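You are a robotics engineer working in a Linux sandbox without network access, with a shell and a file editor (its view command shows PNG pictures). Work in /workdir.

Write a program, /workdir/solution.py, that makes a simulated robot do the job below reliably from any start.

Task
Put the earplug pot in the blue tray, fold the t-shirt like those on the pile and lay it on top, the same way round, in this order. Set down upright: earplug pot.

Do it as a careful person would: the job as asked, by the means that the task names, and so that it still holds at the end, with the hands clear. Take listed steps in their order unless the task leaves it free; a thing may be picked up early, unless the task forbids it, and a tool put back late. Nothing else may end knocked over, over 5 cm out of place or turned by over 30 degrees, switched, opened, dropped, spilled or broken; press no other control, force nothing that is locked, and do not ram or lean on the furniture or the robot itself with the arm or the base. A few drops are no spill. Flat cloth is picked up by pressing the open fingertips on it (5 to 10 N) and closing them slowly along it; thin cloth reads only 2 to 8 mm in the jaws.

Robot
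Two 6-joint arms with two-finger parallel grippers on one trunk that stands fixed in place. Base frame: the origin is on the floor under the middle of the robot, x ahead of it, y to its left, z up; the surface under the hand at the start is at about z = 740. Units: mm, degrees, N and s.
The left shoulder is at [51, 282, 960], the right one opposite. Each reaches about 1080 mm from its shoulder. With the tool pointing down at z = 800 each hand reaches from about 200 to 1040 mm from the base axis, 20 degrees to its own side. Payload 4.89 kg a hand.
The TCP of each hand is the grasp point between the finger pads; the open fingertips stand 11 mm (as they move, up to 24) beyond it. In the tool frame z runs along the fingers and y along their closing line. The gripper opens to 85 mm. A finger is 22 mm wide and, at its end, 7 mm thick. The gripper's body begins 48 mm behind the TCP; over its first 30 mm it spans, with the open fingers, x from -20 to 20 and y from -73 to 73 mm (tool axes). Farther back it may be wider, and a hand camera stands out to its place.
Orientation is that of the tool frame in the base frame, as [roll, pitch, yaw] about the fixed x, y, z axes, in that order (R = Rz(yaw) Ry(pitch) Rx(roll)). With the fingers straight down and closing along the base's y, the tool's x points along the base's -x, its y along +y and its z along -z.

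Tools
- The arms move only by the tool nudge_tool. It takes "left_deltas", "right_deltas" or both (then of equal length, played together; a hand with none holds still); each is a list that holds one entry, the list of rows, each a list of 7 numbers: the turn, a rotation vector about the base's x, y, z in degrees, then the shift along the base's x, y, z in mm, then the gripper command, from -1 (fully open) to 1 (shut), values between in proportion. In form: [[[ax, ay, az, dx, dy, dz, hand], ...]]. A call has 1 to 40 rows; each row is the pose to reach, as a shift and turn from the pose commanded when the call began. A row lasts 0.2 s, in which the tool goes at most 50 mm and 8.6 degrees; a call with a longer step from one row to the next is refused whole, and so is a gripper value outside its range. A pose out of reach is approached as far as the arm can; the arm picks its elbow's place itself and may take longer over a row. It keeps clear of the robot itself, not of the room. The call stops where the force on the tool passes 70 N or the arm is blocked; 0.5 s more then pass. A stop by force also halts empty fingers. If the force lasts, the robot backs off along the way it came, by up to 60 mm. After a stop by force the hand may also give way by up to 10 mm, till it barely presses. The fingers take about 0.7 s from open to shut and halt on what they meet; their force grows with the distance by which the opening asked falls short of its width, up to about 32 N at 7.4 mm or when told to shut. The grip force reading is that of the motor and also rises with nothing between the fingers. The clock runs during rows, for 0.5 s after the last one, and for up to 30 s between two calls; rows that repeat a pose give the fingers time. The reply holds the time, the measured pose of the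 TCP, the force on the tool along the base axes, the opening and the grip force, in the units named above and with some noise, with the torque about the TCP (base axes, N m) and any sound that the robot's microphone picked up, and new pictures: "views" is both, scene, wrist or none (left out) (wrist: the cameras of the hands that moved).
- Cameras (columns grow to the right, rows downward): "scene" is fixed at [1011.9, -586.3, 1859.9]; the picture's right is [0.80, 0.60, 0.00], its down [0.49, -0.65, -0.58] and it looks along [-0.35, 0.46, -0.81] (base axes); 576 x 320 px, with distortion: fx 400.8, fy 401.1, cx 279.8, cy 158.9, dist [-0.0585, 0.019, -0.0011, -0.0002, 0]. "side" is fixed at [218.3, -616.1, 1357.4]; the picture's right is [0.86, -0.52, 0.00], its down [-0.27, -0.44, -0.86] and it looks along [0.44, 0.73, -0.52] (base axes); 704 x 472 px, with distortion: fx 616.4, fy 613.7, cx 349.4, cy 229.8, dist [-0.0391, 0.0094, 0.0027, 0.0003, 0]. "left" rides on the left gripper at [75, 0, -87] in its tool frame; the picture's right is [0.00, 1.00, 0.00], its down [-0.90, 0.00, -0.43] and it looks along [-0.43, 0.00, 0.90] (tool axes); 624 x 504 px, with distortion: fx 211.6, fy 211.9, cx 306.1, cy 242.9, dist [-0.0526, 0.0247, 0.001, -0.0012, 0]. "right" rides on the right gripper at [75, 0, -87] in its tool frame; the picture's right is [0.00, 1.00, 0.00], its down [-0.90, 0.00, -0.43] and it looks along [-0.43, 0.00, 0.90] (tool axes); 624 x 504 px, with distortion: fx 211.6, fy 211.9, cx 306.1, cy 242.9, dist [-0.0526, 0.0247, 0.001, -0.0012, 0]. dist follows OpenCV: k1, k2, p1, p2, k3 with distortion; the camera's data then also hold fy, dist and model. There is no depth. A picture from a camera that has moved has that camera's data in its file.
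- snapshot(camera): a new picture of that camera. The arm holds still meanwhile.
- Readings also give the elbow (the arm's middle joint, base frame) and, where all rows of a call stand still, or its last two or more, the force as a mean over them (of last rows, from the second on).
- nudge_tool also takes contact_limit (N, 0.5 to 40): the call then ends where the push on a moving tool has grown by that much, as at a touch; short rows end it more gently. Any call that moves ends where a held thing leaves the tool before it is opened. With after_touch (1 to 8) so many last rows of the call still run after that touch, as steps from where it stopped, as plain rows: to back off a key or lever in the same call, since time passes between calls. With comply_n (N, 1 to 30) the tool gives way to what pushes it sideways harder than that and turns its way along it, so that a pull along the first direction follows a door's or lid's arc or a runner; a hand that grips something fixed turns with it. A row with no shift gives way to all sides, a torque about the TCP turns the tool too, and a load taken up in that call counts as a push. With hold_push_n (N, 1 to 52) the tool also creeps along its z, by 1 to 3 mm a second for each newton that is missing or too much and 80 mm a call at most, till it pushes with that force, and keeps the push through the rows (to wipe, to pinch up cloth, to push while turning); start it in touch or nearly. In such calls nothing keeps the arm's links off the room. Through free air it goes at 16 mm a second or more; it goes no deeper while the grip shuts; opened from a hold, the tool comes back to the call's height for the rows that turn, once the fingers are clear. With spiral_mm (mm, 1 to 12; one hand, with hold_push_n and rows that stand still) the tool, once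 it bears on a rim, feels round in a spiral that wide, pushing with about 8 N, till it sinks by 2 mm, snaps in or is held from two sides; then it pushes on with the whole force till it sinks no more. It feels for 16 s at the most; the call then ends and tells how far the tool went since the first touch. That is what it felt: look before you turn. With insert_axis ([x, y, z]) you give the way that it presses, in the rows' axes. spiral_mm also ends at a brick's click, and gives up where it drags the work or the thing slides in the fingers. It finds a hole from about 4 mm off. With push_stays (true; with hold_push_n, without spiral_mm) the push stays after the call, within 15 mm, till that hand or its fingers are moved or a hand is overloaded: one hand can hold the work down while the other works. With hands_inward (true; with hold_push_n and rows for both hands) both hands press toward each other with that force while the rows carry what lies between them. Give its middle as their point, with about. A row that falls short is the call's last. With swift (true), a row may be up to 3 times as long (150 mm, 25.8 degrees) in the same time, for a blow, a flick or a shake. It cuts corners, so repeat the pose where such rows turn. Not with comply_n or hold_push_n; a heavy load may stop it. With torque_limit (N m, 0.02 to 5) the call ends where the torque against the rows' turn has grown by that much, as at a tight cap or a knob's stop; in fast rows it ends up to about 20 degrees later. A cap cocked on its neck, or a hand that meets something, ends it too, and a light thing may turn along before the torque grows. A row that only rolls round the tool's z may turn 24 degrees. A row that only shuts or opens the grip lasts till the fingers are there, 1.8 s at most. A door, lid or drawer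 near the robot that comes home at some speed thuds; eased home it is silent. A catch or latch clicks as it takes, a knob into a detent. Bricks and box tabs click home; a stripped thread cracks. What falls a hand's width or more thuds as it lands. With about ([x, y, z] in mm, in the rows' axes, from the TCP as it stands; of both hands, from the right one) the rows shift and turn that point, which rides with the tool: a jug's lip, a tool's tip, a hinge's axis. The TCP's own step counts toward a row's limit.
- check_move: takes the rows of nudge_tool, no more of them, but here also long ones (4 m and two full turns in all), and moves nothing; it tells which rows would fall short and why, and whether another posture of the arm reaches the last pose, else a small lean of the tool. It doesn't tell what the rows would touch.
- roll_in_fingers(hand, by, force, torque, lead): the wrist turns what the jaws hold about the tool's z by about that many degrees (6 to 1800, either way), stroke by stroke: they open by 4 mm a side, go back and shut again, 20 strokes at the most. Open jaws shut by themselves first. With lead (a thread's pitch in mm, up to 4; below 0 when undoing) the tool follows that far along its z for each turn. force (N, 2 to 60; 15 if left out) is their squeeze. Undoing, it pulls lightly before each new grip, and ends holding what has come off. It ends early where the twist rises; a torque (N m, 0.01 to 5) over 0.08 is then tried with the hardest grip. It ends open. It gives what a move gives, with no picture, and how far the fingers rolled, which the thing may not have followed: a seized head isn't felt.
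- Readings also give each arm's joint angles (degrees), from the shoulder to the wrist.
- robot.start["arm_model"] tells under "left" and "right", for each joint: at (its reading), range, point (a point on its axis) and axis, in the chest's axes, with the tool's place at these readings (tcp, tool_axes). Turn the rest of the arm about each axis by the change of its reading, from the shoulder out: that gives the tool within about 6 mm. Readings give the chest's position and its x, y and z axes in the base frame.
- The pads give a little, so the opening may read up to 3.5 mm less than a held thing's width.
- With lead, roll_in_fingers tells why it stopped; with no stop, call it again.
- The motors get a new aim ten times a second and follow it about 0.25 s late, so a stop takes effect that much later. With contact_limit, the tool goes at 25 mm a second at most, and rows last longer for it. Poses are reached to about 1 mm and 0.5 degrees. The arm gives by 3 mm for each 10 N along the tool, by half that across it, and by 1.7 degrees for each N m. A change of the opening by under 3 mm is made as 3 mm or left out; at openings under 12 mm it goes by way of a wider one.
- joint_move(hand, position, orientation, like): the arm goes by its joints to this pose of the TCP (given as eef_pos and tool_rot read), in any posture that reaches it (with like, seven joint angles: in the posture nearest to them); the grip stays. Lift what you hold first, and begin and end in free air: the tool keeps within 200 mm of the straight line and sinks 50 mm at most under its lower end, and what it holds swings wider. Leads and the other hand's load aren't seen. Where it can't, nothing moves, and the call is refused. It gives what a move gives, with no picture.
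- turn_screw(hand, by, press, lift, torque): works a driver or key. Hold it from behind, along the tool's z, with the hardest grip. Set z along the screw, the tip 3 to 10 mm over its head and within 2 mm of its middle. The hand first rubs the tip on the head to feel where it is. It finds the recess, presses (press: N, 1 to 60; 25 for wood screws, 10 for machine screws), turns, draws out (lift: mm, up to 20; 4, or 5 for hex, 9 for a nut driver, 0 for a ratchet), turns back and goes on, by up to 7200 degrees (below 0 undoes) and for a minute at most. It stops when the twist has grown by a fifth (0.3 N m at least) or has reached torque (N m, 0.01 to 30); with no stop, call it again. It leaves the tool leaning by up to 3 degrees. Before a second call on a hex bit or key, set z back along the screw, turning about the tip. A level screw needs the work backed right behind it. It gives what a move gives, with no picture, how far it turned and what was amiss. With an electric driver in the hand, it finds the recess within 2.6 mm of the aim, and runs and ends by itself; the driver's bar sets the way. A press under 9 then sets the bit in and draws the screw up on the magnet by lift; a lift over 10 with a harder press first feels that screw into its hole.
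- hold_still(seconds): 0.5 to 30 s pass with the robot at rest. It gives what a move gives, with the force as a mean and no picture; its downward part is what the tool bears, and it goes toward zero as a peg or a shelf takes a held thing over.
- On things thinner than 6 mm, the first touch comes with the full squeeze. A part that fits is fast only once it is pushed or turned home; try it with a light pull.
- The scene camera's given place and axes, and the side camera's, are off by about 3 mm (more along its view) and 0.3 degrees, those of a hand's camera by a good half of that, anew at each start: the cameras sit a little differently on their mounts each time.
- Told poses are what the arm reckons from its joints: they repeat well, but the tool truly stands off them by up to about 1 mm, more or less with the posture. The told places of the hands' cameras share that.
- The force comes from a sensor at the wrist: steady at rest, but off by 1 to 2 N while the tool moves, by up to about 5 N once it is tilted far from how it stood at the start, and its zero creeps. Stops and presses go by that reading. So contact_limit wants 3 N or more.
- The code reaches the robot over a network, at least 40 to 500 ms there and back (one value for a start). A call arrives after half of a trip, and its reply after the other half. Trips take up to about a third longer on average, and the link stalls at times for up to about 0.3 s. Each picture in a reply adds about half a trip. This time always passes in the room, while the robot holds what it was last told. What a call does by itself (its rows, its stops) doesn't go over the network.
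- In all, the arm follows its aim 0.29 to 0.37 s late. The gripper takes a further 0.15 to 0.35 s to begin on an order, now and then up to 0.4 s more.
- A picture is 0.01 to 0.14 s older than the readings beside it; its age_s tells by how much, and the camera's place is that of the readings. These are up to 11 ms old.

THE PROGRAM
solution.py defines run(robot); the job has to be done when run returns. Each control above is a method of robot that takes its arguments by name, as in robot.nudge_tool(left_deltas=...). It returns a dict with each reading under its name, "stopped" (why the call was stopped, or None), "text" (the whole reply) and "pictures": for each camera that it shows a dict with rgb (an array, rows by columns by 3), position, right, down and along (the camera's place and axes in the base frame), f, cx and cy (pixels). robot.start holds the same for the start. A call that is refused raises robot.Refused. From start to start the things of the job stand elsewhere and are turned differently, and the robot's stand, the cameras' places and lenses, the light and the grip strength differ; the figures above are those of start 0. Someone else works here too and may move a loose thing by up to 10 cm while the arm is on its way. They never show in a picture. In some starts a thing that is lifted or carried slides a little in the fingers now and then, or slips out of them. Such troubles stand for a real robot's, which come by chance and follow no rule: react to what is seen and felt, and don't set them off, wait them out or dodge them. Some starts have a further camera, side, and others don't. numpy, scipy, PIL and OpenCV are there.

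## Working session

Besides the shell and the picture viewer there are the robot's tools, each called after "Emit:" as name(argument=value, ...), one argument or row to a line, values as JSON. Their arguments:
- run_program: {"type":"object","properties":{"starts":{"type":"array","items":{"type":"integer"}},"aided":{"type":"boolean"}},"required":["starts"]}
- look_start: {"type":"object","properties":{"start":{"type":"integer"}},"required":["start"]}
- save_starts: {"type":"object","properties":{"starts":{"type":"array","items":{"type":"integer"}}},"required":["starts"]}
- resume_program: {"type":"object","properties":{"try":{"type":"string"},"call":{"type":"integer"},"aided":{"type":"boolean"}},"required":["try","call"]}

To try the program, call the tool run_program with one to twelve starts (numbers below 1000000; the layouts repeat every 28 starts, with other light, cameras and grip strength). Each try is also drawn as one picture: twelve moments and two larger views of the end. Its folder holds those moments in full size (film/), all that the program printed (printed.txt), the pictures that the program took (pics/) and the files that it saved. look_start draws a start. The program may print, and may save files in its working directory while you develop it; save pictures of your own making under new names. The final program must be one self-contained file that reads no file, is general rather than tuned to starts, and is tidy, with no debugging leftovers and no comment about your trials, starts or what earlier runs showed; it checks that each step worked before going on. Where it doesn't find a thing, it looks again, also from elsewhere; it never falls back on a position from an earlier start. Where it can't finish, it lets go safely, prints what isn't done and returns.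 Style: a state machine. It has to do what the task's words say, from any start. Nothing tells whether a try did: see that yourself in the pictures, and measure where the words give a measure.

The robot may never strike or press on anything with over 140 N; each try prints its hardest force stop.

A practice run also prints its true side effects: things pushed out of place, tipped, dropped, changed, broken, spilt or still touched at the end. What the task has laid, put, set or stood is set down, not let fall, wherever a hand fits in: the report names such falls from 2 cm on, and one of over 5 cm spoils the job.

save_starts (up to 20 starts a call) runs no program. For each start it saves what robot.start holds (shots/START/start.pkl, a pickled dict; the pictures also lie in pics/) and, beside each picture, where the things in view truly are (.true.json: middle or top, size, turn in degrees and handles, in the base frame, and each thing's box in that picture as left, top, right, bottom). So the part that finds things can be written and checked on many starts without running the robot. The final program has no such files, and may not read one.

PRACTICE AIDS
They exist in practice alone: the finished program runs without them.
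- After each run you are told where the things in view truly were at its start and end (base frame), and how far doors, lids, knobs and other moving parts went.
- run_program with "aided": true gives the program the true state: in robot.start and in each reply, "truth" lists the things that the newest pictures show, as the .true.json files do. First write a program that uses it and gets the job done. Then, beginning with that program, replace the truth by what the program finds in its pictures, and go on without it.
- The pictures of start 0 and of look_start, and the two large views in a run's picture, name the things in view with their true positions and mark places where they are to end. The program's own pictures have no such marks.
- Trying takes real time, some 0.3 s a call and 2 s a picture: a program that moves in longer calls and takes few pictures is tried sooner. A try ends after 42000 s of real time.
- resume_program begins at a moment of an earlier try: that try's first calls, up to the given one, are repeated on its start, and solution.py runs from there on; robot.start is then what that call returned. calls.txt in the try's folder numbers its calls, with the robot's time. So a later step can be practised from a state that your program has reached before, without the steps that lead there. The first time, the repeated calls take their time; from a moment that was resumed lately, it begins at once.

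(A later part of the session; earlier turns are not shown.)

```bash
cd /workdir/dev; cat f/c_job.py
```

```text
# The job

class Unfinished(Exception):
    """The job can't go on."""


class Job:
    """The state machine: each state is a method that does one step, checks it and gives the next state."""

    def __init__(self, robot):
        self.arms = Arms(robot)
        self.done = dict.fromkeys((POT, FOLD, LAY), False)
        self.scene = self.eye = self.spread = self.outline = self.bench_from = None
        self.pile = self.pile_size = self.pile_top = None
        self.pot = self.tray = self.pot_goal = None
        self.shirt = self.pull_to = self.pack = self.pack_size = None
        self.pot_lean, self.lost_near, self.side, self.trail = 0, False, -1, {}

    @property
    def pile_edge(self):
        return square(self.pile, *np.add(self.pile_size, 16))

    def room(self, points):
        """How far the points keep from pile and tray."""
        return min(gap(points, self.pile_edge), gap(points, square(self.tray, TRAY_WIDTH, TRAY_WIDTH)))

    # Looking round

    def look(self, xy, height):
        """Takes pictures with the left hand over xy and the right one over the pile."""
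        goals = {"left": eye_over("left", xy, height), "right": eye_over("right", self.pile.origin - [30, 0], 420)}
        self.arms.travel(goals, views="both")
        self.scene = self.arms.picture("scene")

    def search(self):
        """Gives the pictures at hand, then those from one lookout after another."""
        yield self.arms.pictures()
        for places in LOOKOUTS:
            self.arms.travel({hand: eye_over(hand, xy, 450) for hand, xy in zip(HANDS, places)}, views="both")
            yield self.arms.pictures()

    def measure_pile(self):
        """Takes the pile's place and size from the right hand's picture; tells whether it shows a pile."""
        pic = self.arms.picture("right")
        outline = nearest_outline(pic, self.pile_top - 14, self.pile.origin)
        if outline is None or fill(outline) < 0.85 or not 30e3 < area(outline) < 80e3:
            return False
        frame = collar_first(pic, box_of(outline, self.pile.yaw)[0], self.pile_top - 4)
        if frame is not None:
            self.pile, *self.pile_size = box_of(outline, frame.yaw)
        return frame is not None

    def survey(self):
        """Finds the open shirt and the pile, and the pile's height from two sides."""
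        for pics in self.search():
            for place, self.spread in find_piles(pics)[:2]:
                self.eye = np.array([self.spread[:, 0].max() - 310, centroid(self.spread)[1]])
                self.arms.travel({"right": eye_over("right", place - [30, 160], 420)}, views="wrist")
                aside = self.arms.picture("right")
                outline = nearest_outline(aside, TABLE_Z + 45, place)
                self.pile = Frame(centroid(outline) if outline is not None and area(outline) < PILE_AREA else place, 0)
                self.look(self.eye, 520)
                level = print_level([aside, self.arms.picture("right")], self.pile)
                if level:
                    self.pile_top = level + 4
                    if self.measure_pile():
                        return self.seek_pot
        raise Unfinished("the open t-shirt or the pile can't be found")

    # The pot

    def in_tray(self, xy):
        return np.abs(self.tray.local(xy)).max() < TRAY_WIDTH / 2 - 14

    def pot_is_placed(self):
        return self.pot.stands and self.in_tray(self.pot.xy)

    def holds_pot(self):
        return abs(self.arms.width("right") - POT_WIDTH) < 3.5

    def carrying_height(self, xy):
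        """How high the pot's underside has to be on its way to xy."""
        passes_pile = gap(np.linspace(self.pot.xy, xy, 12), self.pile_edge) < 35
        return 12 + (self.pile_top if passes_pile else TABLE_Z + TRAY_HEIGHT)

    def standing_grip(self, xy, foot, width):
        """The right hand at a standing pot: leaning if its reach asks that, else turned to where there is room."""
        def merit(yaw):
            fingers = Frame(xy, yaw).world([(0, -60), (0, -40), (0, 40), (0, 60)])
            return min(self.room(fingers), 25) - 0.1 * abs(yaw)

        if self.pot_lean:
            radial = bearing(xy - SHOULDER_AXIS["right"])
            turn = attitude(radial, self.pot_lean * heading(radial))
        else:
            turn = attitude(0 if self.in_tray(xy) else max(np.arange(-90, 91, 10.0), key=merit))
        return Way(xy, foot + 35, turn, width).along(18)

    def free_place(self):
        """Where and how the pot has to lie for the hand to have the reach and the room to stand it up."""
        def cost(pot):
            hand = Frame(pot.xy, pot.yaw).world([(u, 0) for u in (-220, -110, 0, 120)])
            far = max(stretch("right", aslant(pot, lean)) for lean in (30, -60))
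            off_cloth = max(gap(xy, self.spread) for xy in hand[:3])
            return max(0, far - 770) + max(0, 90 - self.room(hand)) + 0.3 * off_cloth

        spots = level_grid(Frame(centroid(self.spread) - [60, 160], 0), 80, 120, 40)[0]
        return min((Pot(xy, LYING, bearing(SHOULDER_AXIS["right"] - xy) + aside)
                    for xy in spots for aside in (0, 25, 50, 65)), key=cost)

    def pot_ways(self):
        """Where the right hand grips the pot from above; for a lying one also where it lays it at the free place."""
        pot = self.pot
        if pot.stands:
            for self.pot_lean in (0, 15, 25, 35):
                ways = (self.standing_grip(xy, TABLE_Z, 0) for xy in (pot.xy, self.tray.origin))
                if all(stretch("right", way) < FARTHEST - 5 for way in ways):
                    break
            return self.standing_grip(pot.xy, TABLE_Z, 66), None
        place = self.free_place()
        turn = np.clip(wrap(place.yaw - pot.yaw), -120, 120)
        xy, yaw, floor = pot.xy, closing_yaw(pot.yaw + 90, 40 - turn / 2), TABLE_Z
        if self.in_tray(xy):
            fingers = self.tray.local(square(Frame(xy, yaw), 22, 66))
            beyond = fingers - np.clip(fingers, 10 - TRAY_WIDTH / 2, TRAY_WIDTH / 2 - 10)
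            xy, floor = xy - (beyond.max(0) + beyond.min(0)) @ self.tray.axes, floor + TRAY_FLOOR
        grip = reaching("right", xy, floor + 8, yaw, width=52)
        return grip, grip.but(xy=place.xy, z=TABLE_Z + 9, turn=Rotation.from_euler("z", turn, degrees=True) * grip.turn)

    def seek_pot(self):
        """Finds pot and tray; that step is done once the pot stands in the tray."""
        self.pot = self.tray = None
        for pics in self.search():
            self.pot, self.tray = self.pot or find_pot(pics), self.tray or find_tray(pics)
            if self.pot and self.tray:
                self.done[POT] = self.pot_is_placed()
                if not self.done[POT]:
                    return self.aim_at_pot
                return self.view_shirt if self.shirt is None else None
        raise Unfinished("the earplug pot or the blue tray can't be found")

    def aim_at_pot(self):
        """Comes down to the pot in two steps, looking after each whether it is still there.

        Once it was lost from sight at the second step, it is found anew and gripped by the look from the first.
        """
        arms = self.arms
        for near in (False,) if self.lost_near else (False, True):
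            way = self.pot_ways()[0]
            if near:
                arms.move({"right": [way.along(-50)]}, speed=100, views="wrist")
            else:
                arms.travel({"left": eye_over("left", LOOKOUTS[0][0], 450), "right": way.along(-70)}, views="both")
            expected, self.pot = self.pot, find_pot(arms.pictures())
            if self.pot is None or self.pot_is_placed():
                self.lost_near = near
                return self.seek_pot
            if distance(self.pot.xy, expected.xy) > (5 if near else 15) or self.pot.stands != expected.stands:
                return self.aim_at_pot
        return self.grip_pot

    def grip_pot(self):
        """Grips the pot; one that lies at the free place is gripped aslant, to be stood up."""
        way, self.pot_goal = self.pot_ways()
        if not self.pot.stands:
            place = self.free_place()
            if distance(self.pot.xy, place.xy) < 50 and abs(wrap(place.yaw - self.pot.yaw)) < 25:
                way, self.pot_goal = aslant(self.pot, 30), aslant(place, -60)
                self.arms.travel({"right": way.along(-50)})
        if self.arms.move({"right": [way]}, speed=25, contact_limit=6):
            self.arms.move({"right": [way.but(width=POT_GRIP)] * 3}, grip_speed=60)
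            if self.holds_pot():
                return self.carry_pot if self.pot.stands else self.right_pot
        return self.leave_pot

    def right_pot(self):
        """Takes the lying pot to the free place, or turns it upright there."""
        self.pot_goal = self.pot_goal.but(width=POT_GRIP)
        lift = (0, 0, self.carrying_height(self.pot_goal.tip[:2]) - TABLE_Z)
        self.arms.move({"right": [self.arms.now("right").but(shift=lift), self.pot_goal.but(shift=lift)]}, speed=150)
        return self.set_pot if self.holds_pot() else self.leave_pot

    def carry_pot(self):
        """Brings the pot over the tray, looking whether that is still there."""
        arms, foot = self.arms, self.carrying_height(self.tray.origin)
        path = [arms.now("right").but(shift=(0, 0, foot - TABLE_Z))]
        for _ in range(5):
            path.append(self.standing_grip(self.tray.origin, foot, POT_GRIP))
            if not (arms.move({"right": path}, speed=150, views="both") and self.holds_pot()):
                break
            path, seen = [], find_tray(arms.pictures())
            if seen:
                moved, self.tray = distance(seen.origin, self.tray.origin), seen
                if moved < 10:
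                    break
        self.pot_goal = self.standing_grip(self.tray.origin, TABLE_Z + TRAY_FLOOR, POT_GRIP)
        return self.set_pot if self.holds_pot() else self.leave_pot

    def set_pot(self):
        """Lowers the pot till it is felt to rest."""
        self.arms.move({"right": [self.pot_goal.but(shift=(0, 0, TRAY_HEIGHT + 4))]}, speed=100)
        self.arms.move({"right": [self.pot_goal.but(shift=(0, 0, -12))]}, speed=25, contact_limit=4)
        return self.leave_pot

    def leave_pot(self):
        """Opens and rises; the pictures from there show how the pot was left."""
        now = self.arms.now("right")
        opened = now.but(width=max(now.width, POT_WIDTH + 13))
        self.arms.move({"right": [opened] * 4 + [opened.but(shift=(0, 0, 75))]}, speed=120, grip_speed=50, views="both")
        return self.seek_pot

    # Handling cloth

    def holds_cloth(self, hands):
        return all(0.9 < self.arms.width(hand) < 25 for hand in hands)

    def pinch(self, grips, opening, top):
        """Pinches edges of the cloth, unless it has moved since the last look; tells whether the hands hold it.

        grips gives for each hand the inner pad's place, the bearing out of the cloth, the yaw and the lean.
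        The inner pad stays where it is pressed on, and the outer one sweeps the edge up to it.
        """
        arms, paths = self.arms, {}
        for hand, (xy, outward, yaw, lean) in grips.items():
            way = reaching(hand, xy + heading(outward) * opening / 2, TABLE_Z, yaw, lean, opening).but(z=top + 3)
            paths[hand] = [way.but(z=TABLE_Z + 95), way]
        if arms.move(paths, views="scene") and shifted(self.scene, arms.picture("scene")) < 0.03:
            for hand, (_, outward, _, _) in grips.items():
                way = arms.now(hand)
                paths[hand] = [way] * 4 + [way.but(shift=[*heading(outward) * (2 - opening / 2), 0], width=0)] * 2
            arms.move(paths, grip_speed=24, hold_push_n=6)
            self.trail = {hand: [arms.now(hand).but(z=top + 8)] for hand in grips}
            if self.holds_cloth(grips):
                return True
        self.release(grips, opening)
        return False

    def carry(self, paths, final=False, **options):
        """Moves the pinched cloth, leaving out waypoints that a hand falls short of; tells whether it got there.

        If the cloth slips or a hand is held up, takes it back the way it came and lets go.
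        A final move, one that ends with letting go, counts as made once most of it is.
        """
        arms, first, total = self.arms, 0, max(map(len, paths.values()))
        while first < total:
            arms.move({hand: path[first:] for hand, path in paths.items()}, **options)
            away = [[distance(way.tip, arms.now(hand).tip) for way in path] for hand, path in paths.items()]
            passed = int(np.sum(away, axis=0).argmin())
            if arms.reply["stopped"] or not self.holds_cloth(paths):
                if final and passed > 0.7 * total:
                    break
                arms.move({hand: (self.trail[hand] + path[:passed])[::-1] for hand, path in paths.items()}, speed=150)
                self.release(paths, 36)
                return False
            first = max(first, passed) + 2
        for hand, path in paths.items():
            self.trail[hand] += path
        return True

    def release(self, hands, width, away=(0, 0)):
        """Opens and backs out, then shuts to feel whether cloth clings to a finger; if so, lays it down again."""
        down = {hand: self.arms.now(hand) for hand in hands}
        for more in (0, 8, 20):
            paths = {}
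            for hand, way in down.items():
                opened = way.but(width=width + more)
                aside = within_reach(hand, opened.but(shift=[*away, 4]))
                out = within_reach(hand, aside.along(-50))
                paths[hand] = [way] * (more > 0) + [opened, opened, aside, out] + [out.but(width=0)] * 3
            self.arms.move(paths, speed=110, grip_speed=70)
            down = {hand: way.but(width=0) for hand, way in down.items() if self.holds_cloth([hand])}
            if not down:
                break

    def see_cloth(self, xy, height, z):
        """Takes the shirt's outline near xy from the left hand's camera; from other places too, till it shows whole."""
        seen = []
        for shift, rise in (((0, 0), 0), ((70, 0), 40), ((0, 90), 40), ((-60, -60), 60)):
            self.look(np.add(xy, shift), height + rise)
            pic = self.arms.picture("left")
            outlines = [o for o in cloth_outlines(pic, z) if area(o) > 25e3 and gap(centroid(o), self.pile_edge) > 40]
            if outlines:
                outline = min(outlines, key=lambda o: distance(centroid(o), xy))
                seen.append((cut_off(pic, outline, z), outline))
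                if seen[-1][0] < 0.015:
                    break
        if not seen:
            raise Unfinished("the t-shirt can't be found")
        self.outline = min(seen, key=lambda sight: sight[0])[1]

    def see_pack(self):
        """Measures the folded shirt on the bench; its frame points to the ragged end, that of the collar."""
        self.see_cloth(self.pack.origin - [20, 0], 400, TABLE_Z + 9)
< truncated lines 294-317 >
...n placed(*min(choices, key=cost))

    def side_grips(self):
        """Where the hands take what still lies open of this side, in the shirt's frame, with the way out of it."""
        shirt, side, grips = self.shirt, self.side, {}
        uv = shirt.frame.local(self.outline)
        upper, lower = shirt.cuff(side)
        edges = {"left": (upper + 0.35 * (lower - upper), bearing(upper - lower) + 90 * side, uv[:, 0] > 280),
                 "right": (np.array([20, side * shirt.half_width]), 90 * side, uv[:, 0] < 130)}
        for hand, (edge, outward, zone) in edges.items():
            if abs(gap(edge, uv)) > 14:
                edge, outward = uv[zone][(side * uv[zone, 1]).argmax()], 90 * side
            if side * edge[1] > self.pile_size[1] / 2 + 30:
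                grips[hand] = edge - heading(outward) * EDGE_INSET, outward
        return grips

    def view_shirt(self):
        """Measures the open shirt and plans its folds."""
        self.see_cloth(self.eye, 520, TABLE_Z + 2.5)
        self.shirt = FlatShirt(self.outline)
        if self.shirt.asymmetry > 12:
            raise Unfinished("the t-shirt doesn't lie open and flat")
        self.bench_from = bench_edge(self.arms.picture("left"), self.shirt.frame)
        self.side, self.pull_to = -1, self.within_reach_of_both()
        return self.fold_side

    def fold_side(self):
        """Folds one side over the back, by cuff and hem corner; the first also pulls the shirt within reach."""
        frame, target, side, grips = self.shirt.frame, self.pull_to, self.side, self.side_grips()
        yaws = {hand: closing_yaw(outward, 0) for hand, (_, outward) in grips.items()}
        if not self.pinch({hand: (frame.world(uv), frame.yaw + outward, frame.yaw + yaws[hand], (0, 0))
                           for hand, (uv, outward) in grips.items()}, 34, TABLE_Z + 2):
            return self.view_shirt if target else self.check_side
        if target and distance(target.origin, frame.origin) > 3:
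            paths = {}
            for hand, (uv, _) in grips.items():
                xy = target.world(uv + [0, side * (8 if hand == "right" else 2)])
                paths[hand] = [self.arms.now(hand).but(z=TABLE_Z + 9),
                               reaching(hand, xy, TABLE_Z + 9, target.yaw + yaws[hand])]
            if not self.carry(paths, speed=100):
                return self.view_shirt
            frame = self.shirt.frame = target
            self.trail = {hand: path[-1:] for hand, path in paths.items()}
        self.pull_to, paths = None, {hand: [] for hand in grips}
        for hand, (uv, _) in grips.items():
            line = self.pile_size[1] / 2 + FOLD_LINES[side][hand]
            flap = max(side * uv[1] - line, 20)
            land = 13 if hand == "right" else 15 if side < 0 else 23
            for outside, done in swing(14):
                xy = frame.world((uv[0], side * (line + flap * outside + 6 * done)))
                z = TABLE_Z + 5 + land * done + (0.95 * flap - 4) * (1 - abs(outside) ** 1.5)
                lean = frame.axes[1] * side * 30 * done
                paths[hand].append(reaching(hand, xy, z, frame.yaw + yaws[hand] * outside, lean))
        if self.carry(paths, final=True):
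            self.release(grips, 26)
        return self.check_side

    def check_side(self):
        """Looks where the shirt lies now and whether the side is folded in."""
        shirt = self.shirt
        self.see_cloth(shirt.frame.world((190, 0)), 520, TABLE_Z + 4)
        shirt.follow(self.outline, shirt.shape[:, 1] > -60 if self.side < 0 else np.abs(shirt.shape[:, 1]) < 85)
        if self.side_grips():
            return self.fold_side
        if self.side > 0:
            return self.fold_half
        self.side = 1
        return self.fold_side

    def strip_in_hand(self, strip, hem, shoulders, width):
        """The strip's frame, turned about the hem to where each hand's camera shows the shoulder on its side."""
        offsets = [edge_offset(self.arms.picture(hand), strip.moved((shoulders, across)))
                   for hand, across in zip(HANDS, (width / 2, -width / 2))]
        offsets = [offset for offset in offsets if offset is not None] or [0.0]
        return strip.moved((hem, 0), bearing((shoulders - hem, np.mean(offsets)))).moved((-hem, 0))

    def fold_half(self):
        """Lays the hem on the shoulders, first pulling the strip nearer if they are out of reach.

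        A pulled strip may swing round, so the hands look for the shoulders again from the top of their way.
        """
        strip, length, width = box_of(self.outline, self.shirt.frame.yaw)
        u, v = strip.local(self.outline).T
        aside = np.ptp(v[u < u.min() + 60]) / 2 - EDGE_INSET
        grips = {hand: np.array([np.median(u[(u < 0) & (np.abs(v - across) < 12)]) + EDGE_INSET, across])
                 for hand, across in zip(HANDS, (aside, -aside))}
        yaws, tilt = {"left": strip.yaw - 90, "right": strip.yaw + 90}, strip.axes[0] * 5
        hem, land = np.mean([uv[0] for uv in grips.values()]), u.max() - HEM_SHORT - EDGE_INSET
        self.pack = strip.moved((u.max() - length / 4, 0))
        if not self.pinch({hand: (strip.world(uv), strip.yaw + 180, yaws[hand], tilt) for hand, uv in grips.items()},
                          36, TABLE_Z + 4):
            return self.check_half

        def landing(pull):
            return Way(strip.world((land - pull, -aside)), TABLE_Z + 30, attitude(90, (0, 18)))

        pull = next((pull for pull in range(0, 250, 5) if stretch("right", landing(pull)) < FARTHEST - 10), 250)
        if pull:
            paths = {hand: [self.arms.now(hand).but(z=TABLE_Z + 12),
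                            reaching(hand, strip.world(uv - [pull + 6, 0]), TABLE_Z + 16, yaws[hand], tilt)]
                     for hand, uv in grips.items()}
            if not self.carry(paths, speed=110):
                return self.check_half
            strip, self.pack = strip.moved((-pull, 0)), self.pack.moved((-pull, 0))

        def arc(hand, steps, seen):
            start, flap = strip.world(grips[hand]), (land - grips[hand][0]) / 2
            end = seen.world((land + grips[hand][0] - seen.local(start)[0], grips[hand][1]))
            amend = end - strip.world((land, grips[hand][1]))
            lean = strip.axes[1] * (14 if hand == "right" else 0) - 3 * tilt
            return [reaching(hand, start + strip.axes[0] * flap * (1 - outside) + amend * max(0, -outside),
                             TABLE_Z + 12 + 16 * done + 0.88 * flap * (1 - abs(outside) ** 1.4), yaws[hand],
                             tilt + lean * done) for outside, done in steps]

        if self.carry({hand: arc(hand, swing(20)[:10], strip) for hand in HANDS}, views="wrist"):
            seen = self.strip_in_hand(strip, hem, u.max() - 90, width)
            if self.carry({hand: arc(hand, swing(20)[10:], seen) for hand in HANDS}, final=True):
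                self.release(grips, 28)
        return self.check_half

    def check_half(self):
        """Looks whether the shirt is now square and of the pile's size."""
        self.see_pack()
        if self.pack_size[0] > 0.8 * self.shirt.length:
            return self.fold_half
        misfit = np.abs(np.subtract(self.pack_size, self.pile_size) - (8, -8)).max()
        self.done[FOLD] = misfit < NEAT and fill(self.outline) > 0.8
        return self.turn_round

    # Laying the shirt on the pile

    @staticmethod
    def lay_grips(frame, u, spread):
        """The hands' places, in a folded shirt's frame, on a line across it."""
        places = sorted((np.array([u, v]) for v in (spread, -spread)), key=lambda uv: -frame.world(uv)[1])
        return dict(zip(HANDS, places))

    def turn_round(self):
        """Turns the shirt under the open fingertips, so that it will tip over onto the pile the right way round."""
        arms, pack, yaw = self.arms, self.pack, self.pile.yaw + 180

        def far(frame):
            xy = frame.world(self.lay_grips(frame, -125, LAY_SPREAD)["right"])
            return stretch("right", Way(xy, TABLE_Z, attitude(90, (-7, 12))))

        def cost(xy):
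            room = min(self.room(xy), xy[0] - self.bench_from + 30)
            return distance(xy, pack.origin) + 10 * max(0, 185 - room) + 8 * max(0, far(Frame(xy, yaw)) - 775)

        if abs(wrap(yaw - pack.yaw)) < 25 and far(pack) < FARTHEST + 48:
            return self.lift_pack
        place = min(level_grid(Frame(pack.origin - [100, 0], 0), 150, 100, 10)[0], key=cost)
        turn = 1.04 * ((yaw - pack.yaw + 90) % 360 - 90)
        first = -130 * np.clip(turn / 150, 0, 1)
        start = Way(pack.origin, TABLE_Z + 9, attitude(first), OPEN)
        midway = arms.now("left").towards(start, 0.5).but(z=TABLE_Z + 190)
        if arms.move({"left": [midway, start.but(z=TABLE_Z + 70), start]}):
            now = arms.now("left")
            path = [now.but(xy=now.tip[:2] + (place - pack.origin) * min(1, 2 * t), turn=attitude(first + turn * t))
                    for t in np.linspace(0, 1, 27)]
            arms.move({"left": [now] * 4 + path}, spin=42, hold_push_n=7)
            self.pack = Frame(place, pack.yaw + turn)
        self.see_pack()
        return self.turn_round

    def lift_pack(self):
        """Looks whether the pile is still in its place, then takes the shirt by its fold and lifts it till it hangs.

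        The hands take it square to the line from the fold's middle to the collar, so that it hangs straight.
        """
        self.measure_pile()
        u, v = self.pack.local(self.outline).T
        fold = np.mean([np.median(u[(u < 0) & (np.abs(v - at) < 10)]) for at in (LAY_SPREAD, -LAY_SPREAD)])
        skew = bearing((self.pack_size[0], collar_offset(self.outline, self.pack)))
        pack = self.pack.moved((fold, 0), np.clip(skew, -4, 4))
        grips, paths = {}, {}
        for hand, uv in self.lay_grips(pack, FOLD_INSET, LAY_SPREAD).items():
            yaw, inward = closing_yaw(pack.yaw, -90 if hand == "left" else 90), -np.sign(uv[1]) * pack.axes[1]
            lean = 7 * pack.axes[0] + GRIP_LEAN[hand] * inward
            grips[hand] = pack.world(uv), pack.yaw + 180, yaw, lean
            paths[hand] = [reaching(hand, pack.world(uv + [ahead, 0]), TABLE_Z + rise, yaw, lean + tuck * inward)
                           for ahead, rise, tuck in ((0, 35, 0), (50, 120, TUCK), (110, self.hang + 20, TUCK))]
        if self.pinch(grips, FOLD_INSET + 12, TABLE_Z + 9) and self.carry(paths, speed=150):
            return self.lay_pack
        self.see_pack()
        return self.turn_round

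    @property
    def hang(self):
        """How far the lifted shirt hangs below the fingertips."""
        return self.pack_size[0] - FOLD_INSET + 8

    def over_pile(self, hand, u, height, lean=0.0, laden=True):
        """One of the two hands side by side over the pile, closing along it; lean is towards the collar."""
        pile = self.pile
        uv = self.lay_grips(pile, u, LAY_SPREAD + LAY_STRETCH)[hand]
        aside = -np.sign(uv[1]) * (GRIP_LEAN[hand] + TUCK) if laden else 0.0
        yaw = closing_yaw(pile.yaw, -90 if hand == "left" else 90)
        return reaching(hand, pile.world(uv), self.pile_top + height, yaw, (lean, aside) @ pile.axes)

    def lay_pack(self):
        """Brings the hanging shirt past the pile's collar edge and draws it back over the pile, face up."""
        high, low = self.hang + 28, self.hang - 15
        first, last = self.pile_size[0] / 2 + 20, LAY_END - self.pack_size[0] / 2
        while first > 0 and not all(in_reach(hand, self.over_pile(hand, first, high)) for hand in HANDS):
            first -= 4
        to_pile, down = {}, {}
        for hand in HANDS:
            up, there = self.arms.now(hand).but(z=self.pile_top + high), self.over_pile(hand, first, high)
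            eased = (1 - np.cos(np.linspace(0, np.pi, 17))) / 2
            to_pile[hand] = [within_reach(hand, up.towards(there, share)) for share in eased] + [there]
            down[hand] = [self.over_pile(hand, first + (last - first) * t, 24 + (low - 24) * (1 - t ** 1.35), 25 * t)
                          for t in np.linspace(0, 1, 15)]
        if self.carry(to_pile) and self.carry(down, final=True, speed=120):
            self.release(HANDS, 40, -self.pile.axes[0] * 25)
            return self.pat_pack
        self.see_pack()
        return self.turn_round

    def pat_pack(self):
        """Pats the fold flat, which the grips leave standing up; each pat ends where the fingertips feel the pile."""
        arms, clear = self.arms, self.pile_top + 62
        for inset, width in PATS:
            u = inset - self.pack_size[0] / 2
            down = {hand: self.over_pile(hand, u, 4, laden=False).but(width=width) for hand in HANDS}
            if arms.move({hand: [arms.now(hand).over(clear), way.over(clear)] for hand, way in down.items()}):
                arms.move({hand: [way] for hand, way in down.items()}, speed=25, contact_limit=4)
                arms.move({hand: [way.over(clear)] for hand, way in down.items()}, speed=100)
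        return self.check_pile

    def check_pile(self):
        """Looks whether the shirt lies on the pile face up, the same way round and within its edges."""
        pile, top = self.pile, self.pile_top
        self.look(self.eye, 480)
        pic = self.arms.picture("right")
        facing, printed = collar_first(pic, pile, top + 18), print_frame(pic, pile, top + 18)
        if facing is None or abs(wrap(facing.yaw - pile.yaw)) > 45:
            raise Unfinished("the t-shirt doesn't lie on the pile face up and the same way round")
        beyond = np.abs(pile.local(nearest_outline(pic, top + 12, pile.origin))).max(0) - np.add(self.pile_size, 8) / 2
        self.done[LAY] = beyond.max() < NEAT and distance(printed.origin, pile.origin) < NEAT + 10
        return self.seek_pot

    def let_go(self):
        """Sets down what the hands still hold, and lifts them clear."""
        arms = self.arms
        laden = [hand for hand in HANDS if arms.grip(hand) > 3 and 0.9 < arms.width(hand) < 40]
        if laden:
            arms.move({hand: [arms.now(hand).but(z=TABLE_Z + 8)] for hand in laden}, speed=25, contact_limit=4)
        opened = {hand: arms.now(hand).but(width=max(arms.width(hand), 50)) for hand in HANDS}
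        arms.move({hand: [way, way, way.over(TABLE_Z + 200)] for hand, way in opened.items()})


def run(robot):
    job = Job(robot)
    state, visits = job.survey, Counter()
    try:
        while state:
            name = state.__name__
            visits[name] += 1
            if visits[name] > (16 if name.endswith("pot") else 6):
                raise Unfinished(f"the step {name} keeps failing")
            state = state()
    except Exception as why:
        print("Stopped:", why)
        with suppress(robot.Refused):
            job.let_go()
    undone = [step for step, done in job.done.items() if not done]
    print("Not done: " + "; ".join(undone) + "." if undone else "Done.")
```

```bash
cd /workdir/dev; cat f/b_move.py; cat f/extra_lean.py; cat f/mk.py; cat f/inst.py
```

```text
# Moving the arms

def leaning(lean):
    return Rotation.from_rotvec(np.radians([lean[1], -lean[0], 0.0]))


def attitude(yaw=0.0, lean=(0.0, 0.0)):
    """Fingers down, closing across yaw; lean (degrees, as a level vector) is where they point."""
    return leaning(lean) * Rotation.from_euler("xyz", [180, 0, 180 + yaw], degrees=True)


def closing_yaw(outward, near):
    """The yaw nearest to near at which the jaws close along the bearing outward."""
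    return near + wrap(outward + 90 - near, 180)


class Way:
    """A waypoint of one hand: the place of the shut fingertips, the attitude and the opening."""

    def __init__(self, xy, z, turn, width=0.0):
        self.tip, self.turn, self.width = np.array([xy[0], xy[1], z], float), turn, float(width)

    @property
    def tcp(self):
        return self.tip - self.turn.apply([0, 0, TIP])

    def but(self, xy=None, z=None, turn=None, width=None, shift=(0, 0, 0)):
        way = Way(self.tip if xy is None else xy, self.tip[2] if z is None else z,
                  self.turn if turn is None else turn, self.width if width is None else width)
        way.tip += shift
        return way

    def over(self, z):
        return self.but(z=max(self.tip[2], z))

    def along(self, length):
        return self.but(shift=self.turn.apply([0, 0, length]))

    def turn_to(self, other):
        """The rotation vector, in degrees, from this attitude to the other's."""
        return np.degrees((other.turn * self.turn.inv()).as_rotvec())

    def towards(self, other, share):
        turn = Rotation.from_rotvec(np.radians(self.turn_to(other)) * share) * self.turn
        tip = self.tip + (other.tip - self.tip) * share
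        return Way(tip, tip[2], turn, self.width + (other.width - self.width) * share)


def stretch(hand, way):
    """The distance from the shoulder to the first wrist joint that this waypoint asks of the arm."""
    tool = way.turn.apply([0, 0, 1.0])
    wrist = way.tcp - 242 * tool - [*SHOULDER_AXIS[hand], SHOULDER_Z]
    aside = np.arcsin(min(1.0, 134 / np.linalg.norm(wrist[:2]))) * (1 if hand == "left" else -1)
    ahead = heading(bearing(wrist) + np.degrees(aside))
    back = unit(np.cross([-ahead[1], ahead[0], 0], tool))
    return float(np.hypot((wrist[:2] + 100 * back[:2]) @ ahead, wrist[2] + 100 * back[2]))


def in_reach(hand, way):
    return NEAREST < stretch(hand, way) < FARTHEST


def within_reach(hand, wanted):
    """The waypoint with the least added lean, to or from the shoulder, that brings it within the arm's reach."""
    radial = unit(wanted.tip[:2] - SHOULDER_AXIS[hand])
    sign = 1 if stretch(hand, wanted) > (NEAREST + FARTHEST) / 2 else -1
    for more in np.arange(0, 50, 1.5):
        way = wanted.but(turn=leaning(sign * more * radial) * wanted.turn)
        if in_reach(hand, way):
            break
    return way


def reaching(hand, xy, z, yaw, lean=(0.0, 0.0), width=0.0):
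    return within_reach(hand, Way(xy, z, attitude(yaw, lean), width))


def eye_over(hand, xy, height):
    """The open hand with its camera at that height over a place of the bench."""
    return reaching(hand, np.add(xy, [75, 0]), TABLE_Z + height - 87 - TIP, 0, width=OPEN)


def aslant(pot, lean):
    """The hand at a lying pot, leaning away from the lid; at a lean of 90 degrees less the pot stands."""
    yaw, middle = pot.yaw + 180, (POT_WIDTH if lean > 0 else POT_HEIGHT) / 2
    return Way(pot.xy, TABLE_Z + 3 + middle, attitude(yaw, lean * heading(yaw)), 56).along(9)


def swing(count):
    """The steps of a fold: the share of the flap that is still outside (1 to -1) and the share done (0 to 1)."""
    share = np.linspace(0, 1, count + 1)[1:]
    outside = 0.5 * np.cos(np.pi * share) + 0.5 - share
    return list(zip(outside, (1 - outside) / 2))


class Arms:
    """Both arms, moved through waypoints; reply is the robot's latest."""

    ROW_SECONDS, MOST_ROWS = 0.2, 40

    def __init__(self, robot):
        self.robot, self.reply = robot, robot.start
        self.asked = {hand: self.width(hand) for hand in HANDS}

    def width(self, hand):
        return float(self.reply[hand + "_grip_width"])

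    def grip(self, hand):
        return float(self.reply[hand + "_grasp_force"])

    def picture(self, camera):
        return self.reply["pictures"][camera]

    def pictures(self):
        return list(self.reply["pictures"].values())

    def now(self, hand):
        turn = Rotation.from_euler("xyz", self.reply[hand + "_tool_rot"], degrees=True)
        tip = np.array(self.reply[hand + "_eef_pos"], float) + turn.apply([0, 0, TIP])
        return Way(tip, tip[2], turn, self.asked[hand])

    def is_at(self, hand, way):
        now = self.now(hand)
        return distance(now.tip, way.tip) < 14 and np.linalg.norm(now.turn_to(way)) < 10

    def steps(self, paths, speed, spin, grip_speed):
        """The paths cut into rows, so that the hands pass their waypoints together."""
        at = {hand: self.now(hand) for hand in paths}
        steps = {hand: [] for hand in paths}
        for k in range(max(map(len, paths.values()))):
            goal = {hand: path[min(k, len(path) - 1)] for hand, path in paths.items()}
            seconds = max(max(distance(goal[h].tcp, at[h].tcp) / speed, np.linalg.norm(at[h].turn_to(goal[h])) / spin,
                              abs(goal[h].width - at[h].width) / grip_speed) for h in paths)
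            count = max(1, int(np.ceil(seconds / self.ROW_SECONDS - 0.02)))
            for hand in paths:
                steps[hand] += [at[hand].towards(goal[hand], (i + 1) / count) for i in range(count)]
            at = goal
        return steps

    @staticmethod
    def row(start, way):
        return np.r_[start.turn_to(way), way.tcp - start.tcp, np.clip(1 - 2 * way.width / OPEN, -1, 1)].tolist()

    def move(self, paths, speed=230.0, spin=40.0, grip_speed=120.0, **options):
        """Plays the hands' waypoints together; tells whether the hands got to the last."""
        steps = self.steps(paths, speed, spin, grip_speed)
        at = {hand: self.now(hand) for hand in paths}
        for first in range(0, max(map(len, steps.values())), self.MOST_ROWS):
            part = {hand: ways[first:first + self.MOST_ROWS] for hand, ways in steps.items()}
            deltas = {hand + "_deltas": [[self.row(at[hand], way) for way in part[hand]]] for hand in paths}
            self.reply = self.robot.nudge_tool(**deltas, **options)
            at = {hand: part[hand][-1] for hand in paths}
            self.asked.update({hand: at[hand].width for hand in paths})
            if self.reply["stopped"]:
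                return False
        return all(self.is_at(hand, at[hand]) for hand in paths)

    def by_joints(self, hand, way):
        """Takes a free hand there in the posture nearest to the one it began in, if it can."""
        with suppress(self.robot.Refused):
            self.reply = self.robot.joint_move(hand=hand, position=way.tcp.tolist(),
                                               orientation=way.turn.as_euler("xyz", degrees=True).tolist(),
                                               like=list(self.robot.start[hand + "_joint angles"]))

    def travel(self, goals, **options):
        """Moves free hands, rising first and sinking last; one that finds no straight way goes by its joints."""
        clear, high = TABLE_Z + 100, TABLE_Z + 170
        for attempt in range(3):
            for hand, goal in goals.items():
                if attempt and not self.reply["stopped"] and not self.is_at(hand, goal):
                    self.move({hand: [self.now(hand).over(high)]})
                    self.by_joints(hand, goal.over(high))
            paths = {hand: [self.now(hand).over(clear), goal.over(clear), goal] for hand, goal in goals.items()}
            if self.move(paths, **options):
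                return True
            if self.reply["stopped"] and "left the tool" not in self.reply["stopped"]:
                break
        return False



def _tip_over(self):
    arms = self.arms
    d, off, side, tilt, drop = VAR["tip"]
    state = self.seek_pot
    while state != self.grip_pot:
        state = state()
    if self.grip_pot() != self.carry_pot:
        return self.seek_pot
    d = d + wrap(self.tray.yaw - d, 90) + VAR.get("diag", 0)
    xy = self.tray.origin + heading(d) * (off + 17 * np.sin(np.radians(tilt))) + heading(d + 90) * side
    z = 746 + 15 * np.sin(np.radians(tilt)) + 17 * np.cos(np.radians(tilt)) + drop
    way = Way(xy, z, attitude(closing_yaw(d + 90, 0), -tilt * heading(d)), POT_GRIP)
    arms.move({"right": [arms.now("right").but(z=TABLE_Z + 100), way.but(z=TABLE_Z + 100), way.but(z=z + 30)]})
    arms.move({"right": [way]}, speed=25, contact_limit=4)
    way = arms.now("right").but(width=48)
    arms.move({"right": [way] * 4 + [way.along(-70), self.standing_grip(self.tray.origin, TABLE_Z + 122, 48)]}, views="both")
    log("#### tipped")
    return self.seek_pot
_survey = Job.survey
def survey(self):
    _survey(self)
    return _tip_over(self)
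Job.survey = survey
def view_shirt(self): return None
Job.view_shirt = view_shirt
# mk.py final | mk.py dev "{start: {CONST: value}}"
import sys,pickle,os
d=os.path.dirname(os.path.abspath(__file__))
s=''.join(open(f'{d}/{f}').read() for f in ('a_see.py','b_move.py','c_job.py'))
long=[i+1 for i,l in enumerate(s.split('\n')) if len(l)>120]
if long: print('long lines',long)
if sys.argv[1]=='dev':
    rows={}
    for k,v in (eval(sys.argv[2]) if len(sys.argv)>2 else {}).items():
        st=pickle.load(open(f'/workdir/shots/{k}/start.pkl','rb'))
        rows[(round(float(st['left_eef_pos'][0]),1),round(float(st['right_eef_pos'][1]),1),round(float(st['pictures']['scene']['f']),1))]=v
    s+=open(f'{d}/inst.py').read()+f'_TABLE = {rows!r}\n'
    if os.path.exists(f'{d}/extra.py'): s+=open(f'{d}/extra.py').read()
open('/workdir/solution.py','w').write(s)


# ---- development instrumentation (not part of the final file) ----
import time as _time, sys as _sys, traceback as _tb, functools as _ft
_T0 = _time.time(); _LOG = open("log.txt", "w"); _SEEN = {}; VAR = {}
def _fmt(a):
    if isinstance(a, (float, np.floating)): return f"{a:.2f}" if abs(a) < 2 else f"{a:.1f}"
    if isinstance(a, np.ndarray): return str(np.round(a, 2 if a.size and np.abs(a).max() < 2 else 1).tolist())
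    if isinstance(a, (list, tuple)): return "(" + ", ".join(map(_fmt, a)) + ")"
    if isinstance(a, dict): return "{" + ", ".join(f"{k}: {_fmt(v)}" for k, v in a.items()) + "}"
    if isinstance(a, Frame): return _fmt(a.origin) + " " + _fmt(a.yaw)
    return str(a)
def log(*a): print(*map(_fmt, a), file=_LOG, flush=True)
def truth(arms, name="small t-shirt"):
    return [{k[:3]: str(np.round(v).astype(int).tolist()).replace(" ", "") for k, v in t.items() if k in ("centre", "top_z", "own_corners", "corners", "neck")} for t in arms.reply.get("truth", []) if t["name"] == name]
def _tag():
    f, names = _sys._getframe(2), []
    while f:
        if f.f_code.co_name not in ("new", "run", "move", "travel", "<module>") and "self" in f.f_locals and isinstance(f.f_locals["self"], Job): names.append(f.f_code.co_name)
        f = f.f_back
    return "/".join(names[:2][::-1])
_move = Arms.move
def move(self, paths, **k):
    tag = _tag()
    if tag in ("lift_pack/carry", "lay_pack/carry"): k["views"] = "both" if tag[1] == "a" and "speed" not in k else "scene"
    ok = _move(self, paths, **k); r = self.reply; goal = {h: p[-1] for h, p in paths.items()}
    log(f"  t={r['time']:.1f} ({_time.time()-_T0:.0f}) {tag}:", " | ".join(
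        f"{h[0]} {np.round(self.now(h).tip).astype(int).tolist()} d{np.round(self.now(h).tip - goal[h].tip).astype(int).tolist()} s{stretch(h, goal[h]):.0f} F{r[h + '_wrist_force']} w{self.width(h)} g{self.grip(h)}".replace(", ", ",") for h in goal),
        "" if ok else "FAIL", (r["stopped"] or "")[:90], *[l for l in r["text"].split("\n") if any(k in l for k in ("short", "reach", "sound", "clear", "heard"))])
    if tag in ("lift_pack/carry", "lay_pack/carry"): log("hanging", truth(self))
    for t in r.get("truth", []):
        if t["name"] in ("earplug pot", "blue tray", "folded t-shirt") and (t["name"][0] != "f" or t["centre"][2] > 785):
            v = [round(x) for x in t["centre"]] + [t.get("tilt")]
            if t["name"] not in _SEEN or np.abs(np.subtract(v, _SEEN[t["name"]])).max() > 1:
                log("      true", t["name"], v); _SEEN[t["name"]] = v
    return ok
Arms.move = move
def _hook(cls, name, after=None, state=False):
    old = getattr(cls, name)
    @_ft.wraps(old)
    def new(self, *a, **k):
        if state: log("==", name)
        try: r = old(self, *a, **k)
        except Exception:
            log(_tb.format_exc()); raise
        if after: after(self, r)
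        return r
    setattr(cls, name, new)
def _edges(j):
    u, v = j.shirt.frame.local(j.outline).T
    return {s: [np.median(s * v[(s * v > 60) & (np.abs(u - at) < 25)]) for at in (45, 200, 360)] for s in (-1, 1)}
def _final(j, r):
    pic, pile, top = j.arms.picture("right"), j.pile, j.pile_top
    uv = pile.local(nearest_outline(pic, top + 12, pile.origin)); p = print_frame(pic, pile, top + 18)
    log("final", np.array([-uv.min(0), uv.max(0)]) - np.add(j.pile_size, 8) / 2, pile.local(p.origin), wrap(p.yaw - pile.yaw), j.done[LAY], truth(j.arms))
    log("full", [t for t in j.arms.reply.get("truth", []) if t["name"] == "small t-shirt"])
    with suppress(Exception): j.arms.robot.snapshot(camera="side")
_after = dict(seek_pot=lambda j, r: log("found", j.pot.xy, j.pot.tilt, j.pot.yaw, j.tray),
              aim_at_pot=lambda j, r: log("pot", j.pot and (j.pot.xy, j.pot.tilt, j.pot.yaw), "lean", j.pot_lean),
              view_shirt=lambda j, r: log("shirt", j.shirt.frame, j.shirt.half_width, j.shirt.length, j.shirt.asymmetry, "bench", j.bench_from, "pull to", j.pull_to),
              check_side=lambda j, r: log("side", j.side if r.__name__ != "fold_side" else -1, j.shirt.frame, _edges(j), truth(j.arms)),
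              check_half=lambda j, r: log("folded", j.done[FOLD]), check_pile=_final)
for _n in "survey seek_pot aim_at_pot grip_pot right_pot carry_pot set_pot leave_pot view_shirt fold_side check_side fold_half check_half turn_round lift_pack lay_pack pat_pack check_pile let_go".split():
    _hook(Job, _n, _after.get(_n), True)
_hook(Job, "measure_pile", lambda j, r: log("pile", j.pile, j.pile_size, j.pile_top, r))
_hook(Job, "see_pack", lambda j, r: log("pack", j.pack, j.pack_size, fill(j.outline), truth(j.arms)))
_sih = Job.strip_in_hand
def strip_in_hand(self, strip, hem, shoulders, width):
    r = _sih(self, strip, hem, shoulders, width)
    log("inhand", strip, hem, shoulders, width, [edge_offset(self.arms.picture(h), strip.moved((shoulders, a))) for h, a in zip(HANDS, (width / 2, -width / 2))], r, truth(self.arms))
    return r
Job.strip_in_hand = strip_in_hand
_hook(Arms, "by_joints", lambda a, r: log("joints"))
_run = run
def run(robot):
    key = np.array([robot.start["left_eef_pos"][0], robot.start["right_eef_pos"][1], robot.start["pictures"]["scene"]["f"]])
    VAR.update(next((v for k, v in _TABLE.items() if np.abs(key - k).max() <= .5), {})); globals().update(VAR); log("variant", VAR)
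    _run(robot)
```

```bash
cd /workdir/dev; sed -n 1,140p f/a_see.py; ls /workdir/runs | tail -30; cat t_pf.py | head -40
```

```text
"""Puts the earplug pot in the blue tray, folds the t-shirt like those on the pile and lays it on top.

Lengths are in mm and angles in degrees, in the robot's base frame. The states of the job (class Job):

    survey
    seek_pot -> aim_at_pot -> grip_pot -> carry_pot (or right_pot, if it lies) -> set_pot -> leave_pot -> seek_pot
    view_shirt -> fold_side -> check_side (for each side) -> fold_half -> check_half
    turn_round -> lift_pack -> lay_pack -> pat_pack -> check_pile -> seek_pot (a last look at the tray)
"""
from collections import Counter
from contextlib import suppress

import cv2
import numpy as np
from scipy.spatial import cKDTree
from scipy.spatial.transform import Rotation

# The robot
HANDS = ("left", "right")
SHOULDER_AXIS = {"left": np.array([60.0, 420.0]), "right": np.array([60.0, -420.0])}
SHOULDER_Z = 960.0
NEAREST, FARTHEST = 178.0, 792.0  # usable distance from shoulder to wrist
OPEN = 85.0
TIP = 24.0  # from the TCP to the shut fingertips
LOOKOUTS = (((600, 520), (700, -200)), ((700, 200), (800, -350)), ((800, 350), (500, -300)), ((500, 300), (650, -550)))

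# The things
TABLE_Z = 740.0
POT_WIDTH, POT_HEIGHT, LID_HEIGHT = 33.0, 52.0, 10.0
POT_GRIP = POT_WIDTH - 6
LEANING, LYING = 40.0, 90.0  # the tilt of a pot that has tipped against a wall, and of one that has tipped over
TRAY_WIDTH, TRAY_HEIGHT, TRAY_FLOOR = 108.0, 35.0, 4.0
PILE_AREA = 100e3  # a pile shows smaller than this, an open shirt larger

# Handling the cloth
EDGE_INSET, FOLD_INSET = 26.0, 38.0  # how far a pinch begins inside a plain edge and inside a fold
# For each side, how far outside the pile's edge the right hand folds the hem over and the left one the cuff;
# the hem end is made narrower, so that it stays hidden under the shoulders
FOLD_LINES = {-1: {"right": -11.0, "left": -4.0}, 1: {"right": -7.0, "left": 7.0}}
HEM_SHORT = 6.0  # the hem is laid this far short of the collar's points
GRIP_LEAN = {"left": 0.0, "right": 12.0}  # how far each hand leans to the shirt's middle when it takes the fold
TUCK = 10.0  # how much farther both lean while the shirt hangs, which holds its side folds shut
LAY_SPREAD, LAY_STRETCH = 78.0, 3.0  # each hand's distance from the shirt's middle, and how far it draws it taut
LAY_END = 36.0  # from the fold to the fingertips, once the shirt is laid
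PATS = ((29.0, 24.0), (82.0, 40.0))  # how far from the fold, and with what opening, the laid shirt is patted flat
NEAT = 25.0  # how far a neatly folded shirt may be off the pile's size and edges

POT = "putting the earplug pot in the blue tray"
FOLD = "folding the t-shirt"
LAY = "laying the t-shirt neatly on the pile"


# Plane geometry

def unit(v):
    v = np.asarray(v, float)
    return v / np.linalg.norm(v)


def heading(degrees):
    return np.array([np.cos(np.radians(degrees)), np.sin(np.radians(degrees))])


def bearing(v):
    return float(np.degrees(np.arctan2(v[1], v[0])))


def wrap(degrees, period=360.0):
    return (degrees + period / 2) % period - period / 2


def distance(a, b):
    return float(np.linalg.norm(np.subtract(a, b)))


class Frame:
    """A place and direction on the bench: u runs along it, v to its left."""

    def __init__(self, origin, yaw):
        self.origin, self.yaw = np.array(origin[:2], float), float(wrap(yaw))
        self.axes = np.array([heading(yaw), heading(yaw + 90)])

    def local(self, xy):
        return (np.asarray(xy, float)[..., :2] - self.origin) @ self.axes.T

    def world(self, uv):
        return self.origin + np.asarray(uv, float) @ self.axes

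    def moved(self, uv, turn=0.0):
        return Frame(self.world(uv), self.yaw + turn)


def area(outline):
    return abs(cv2.contourArea(outline.astype(np.float32)))


def centroid(outline):
    m = cv2.moments(outline.astype(np.float32))
    return np.array([m["m10"], m["m01"]]) / m["m00"]


def fill(outline):
    """The share of its smallest rectangle that a patch covers."""
    return area(outline) / np.prod(cv2.minAreaRect(outline.astype(np.float32))[1])


def gap(points, outline):
    """The least distance of any of the points from a patch, below 0 inside it."""
    ring = outline.astype(np.float32)
    return -max(cv2.pointPolygonTest(ring, (float(x), float(y)), True) for x, y in np.reshape(points, (-1, 2)))


def square(frame, length, width):
    return frame.world(np.array([[1, 1], [-1, 1], [-1, -1], [1, -1]]) * [length / 2, width / 2])


def level_grid(frame, half_u, half_v, step):
    u, v = np.meshgrid(np.arange(-half_u, half_u + 0.1, step), np.arange(-half_v, half_v + 0.1, step), indexing="ij")
    return frame.world(np.c_[u.ravel(), v.ravel()]), u.shape


def resample(outline, step=2.0):
    ring = np.vstack([outline, outline[:1]])
    run_length = np.r_[0, np.cumsum(np.linalg.norm(np.diff(ring, axis=0), axis=1))]
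    at = np.arange(0, run_length[-1], step)
    return np.c_[np.interp(at, run_length, ring[:, 0]), np.interp(at, run_length, ring[:, 1])]


def fit_line(x, y):
    """Slope and offset of a line through the points, heedless of strays."""
    weight = np.ones(len(x))
    for _ in range(8):
        line = np.polyfit(x, y, 1, w=weight)
        weight = 1 / np.sqrt(1 + ((y - np.polyval(line, x)) / 2.0) ** 2)
    return line


def box_of(outline, yaw):
    """The frame (at the middle, nearest to yaw), length and width of a roughly square patch."""
    frame = Frame(centroid(outline), yaw + wrap(cv2.minAreaRect(outline.astype(np.float32))[2] - yaw, 90))
036_start209
037_start211
037_start212
037_start214
037_start216
037_start217
037_start219
037_start221
037_start223
038_start212
039_start225
039_start229
039_start231
039_start234
039_start236
039_start239
039_start240
039_start243
039_start245
039_start248
039_start250
039_start251
040_start0
040_start1
040_start16
040_start21
040_start23
040_start26
040_start6
040_start9
import sys,glob,json,os,numpy as np,cv2,fake
m=fake.load()
def loadpic(path):
    d=json.load(open(path[:-4]+'.json')); d['rgb']=cv2.imread(path)[...,::-1].copy()
    for k in ('position','right','down','along'): d[k]=np.array(d[k],float)
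    return d
if __name__=='__main__':
    run=sys.argv[1]
    for f in sorted(glob.glob(f'/workdir/runs/{run}/pics/*.png')):
        if int(os.path.basename(f)[:3])<int(sys.argv[2]): continue
        p=m.find_pot([loadpic(f)])
        print(os.path.basename(f), p and (np.round(p.xy).tolist(),p.lying))
```

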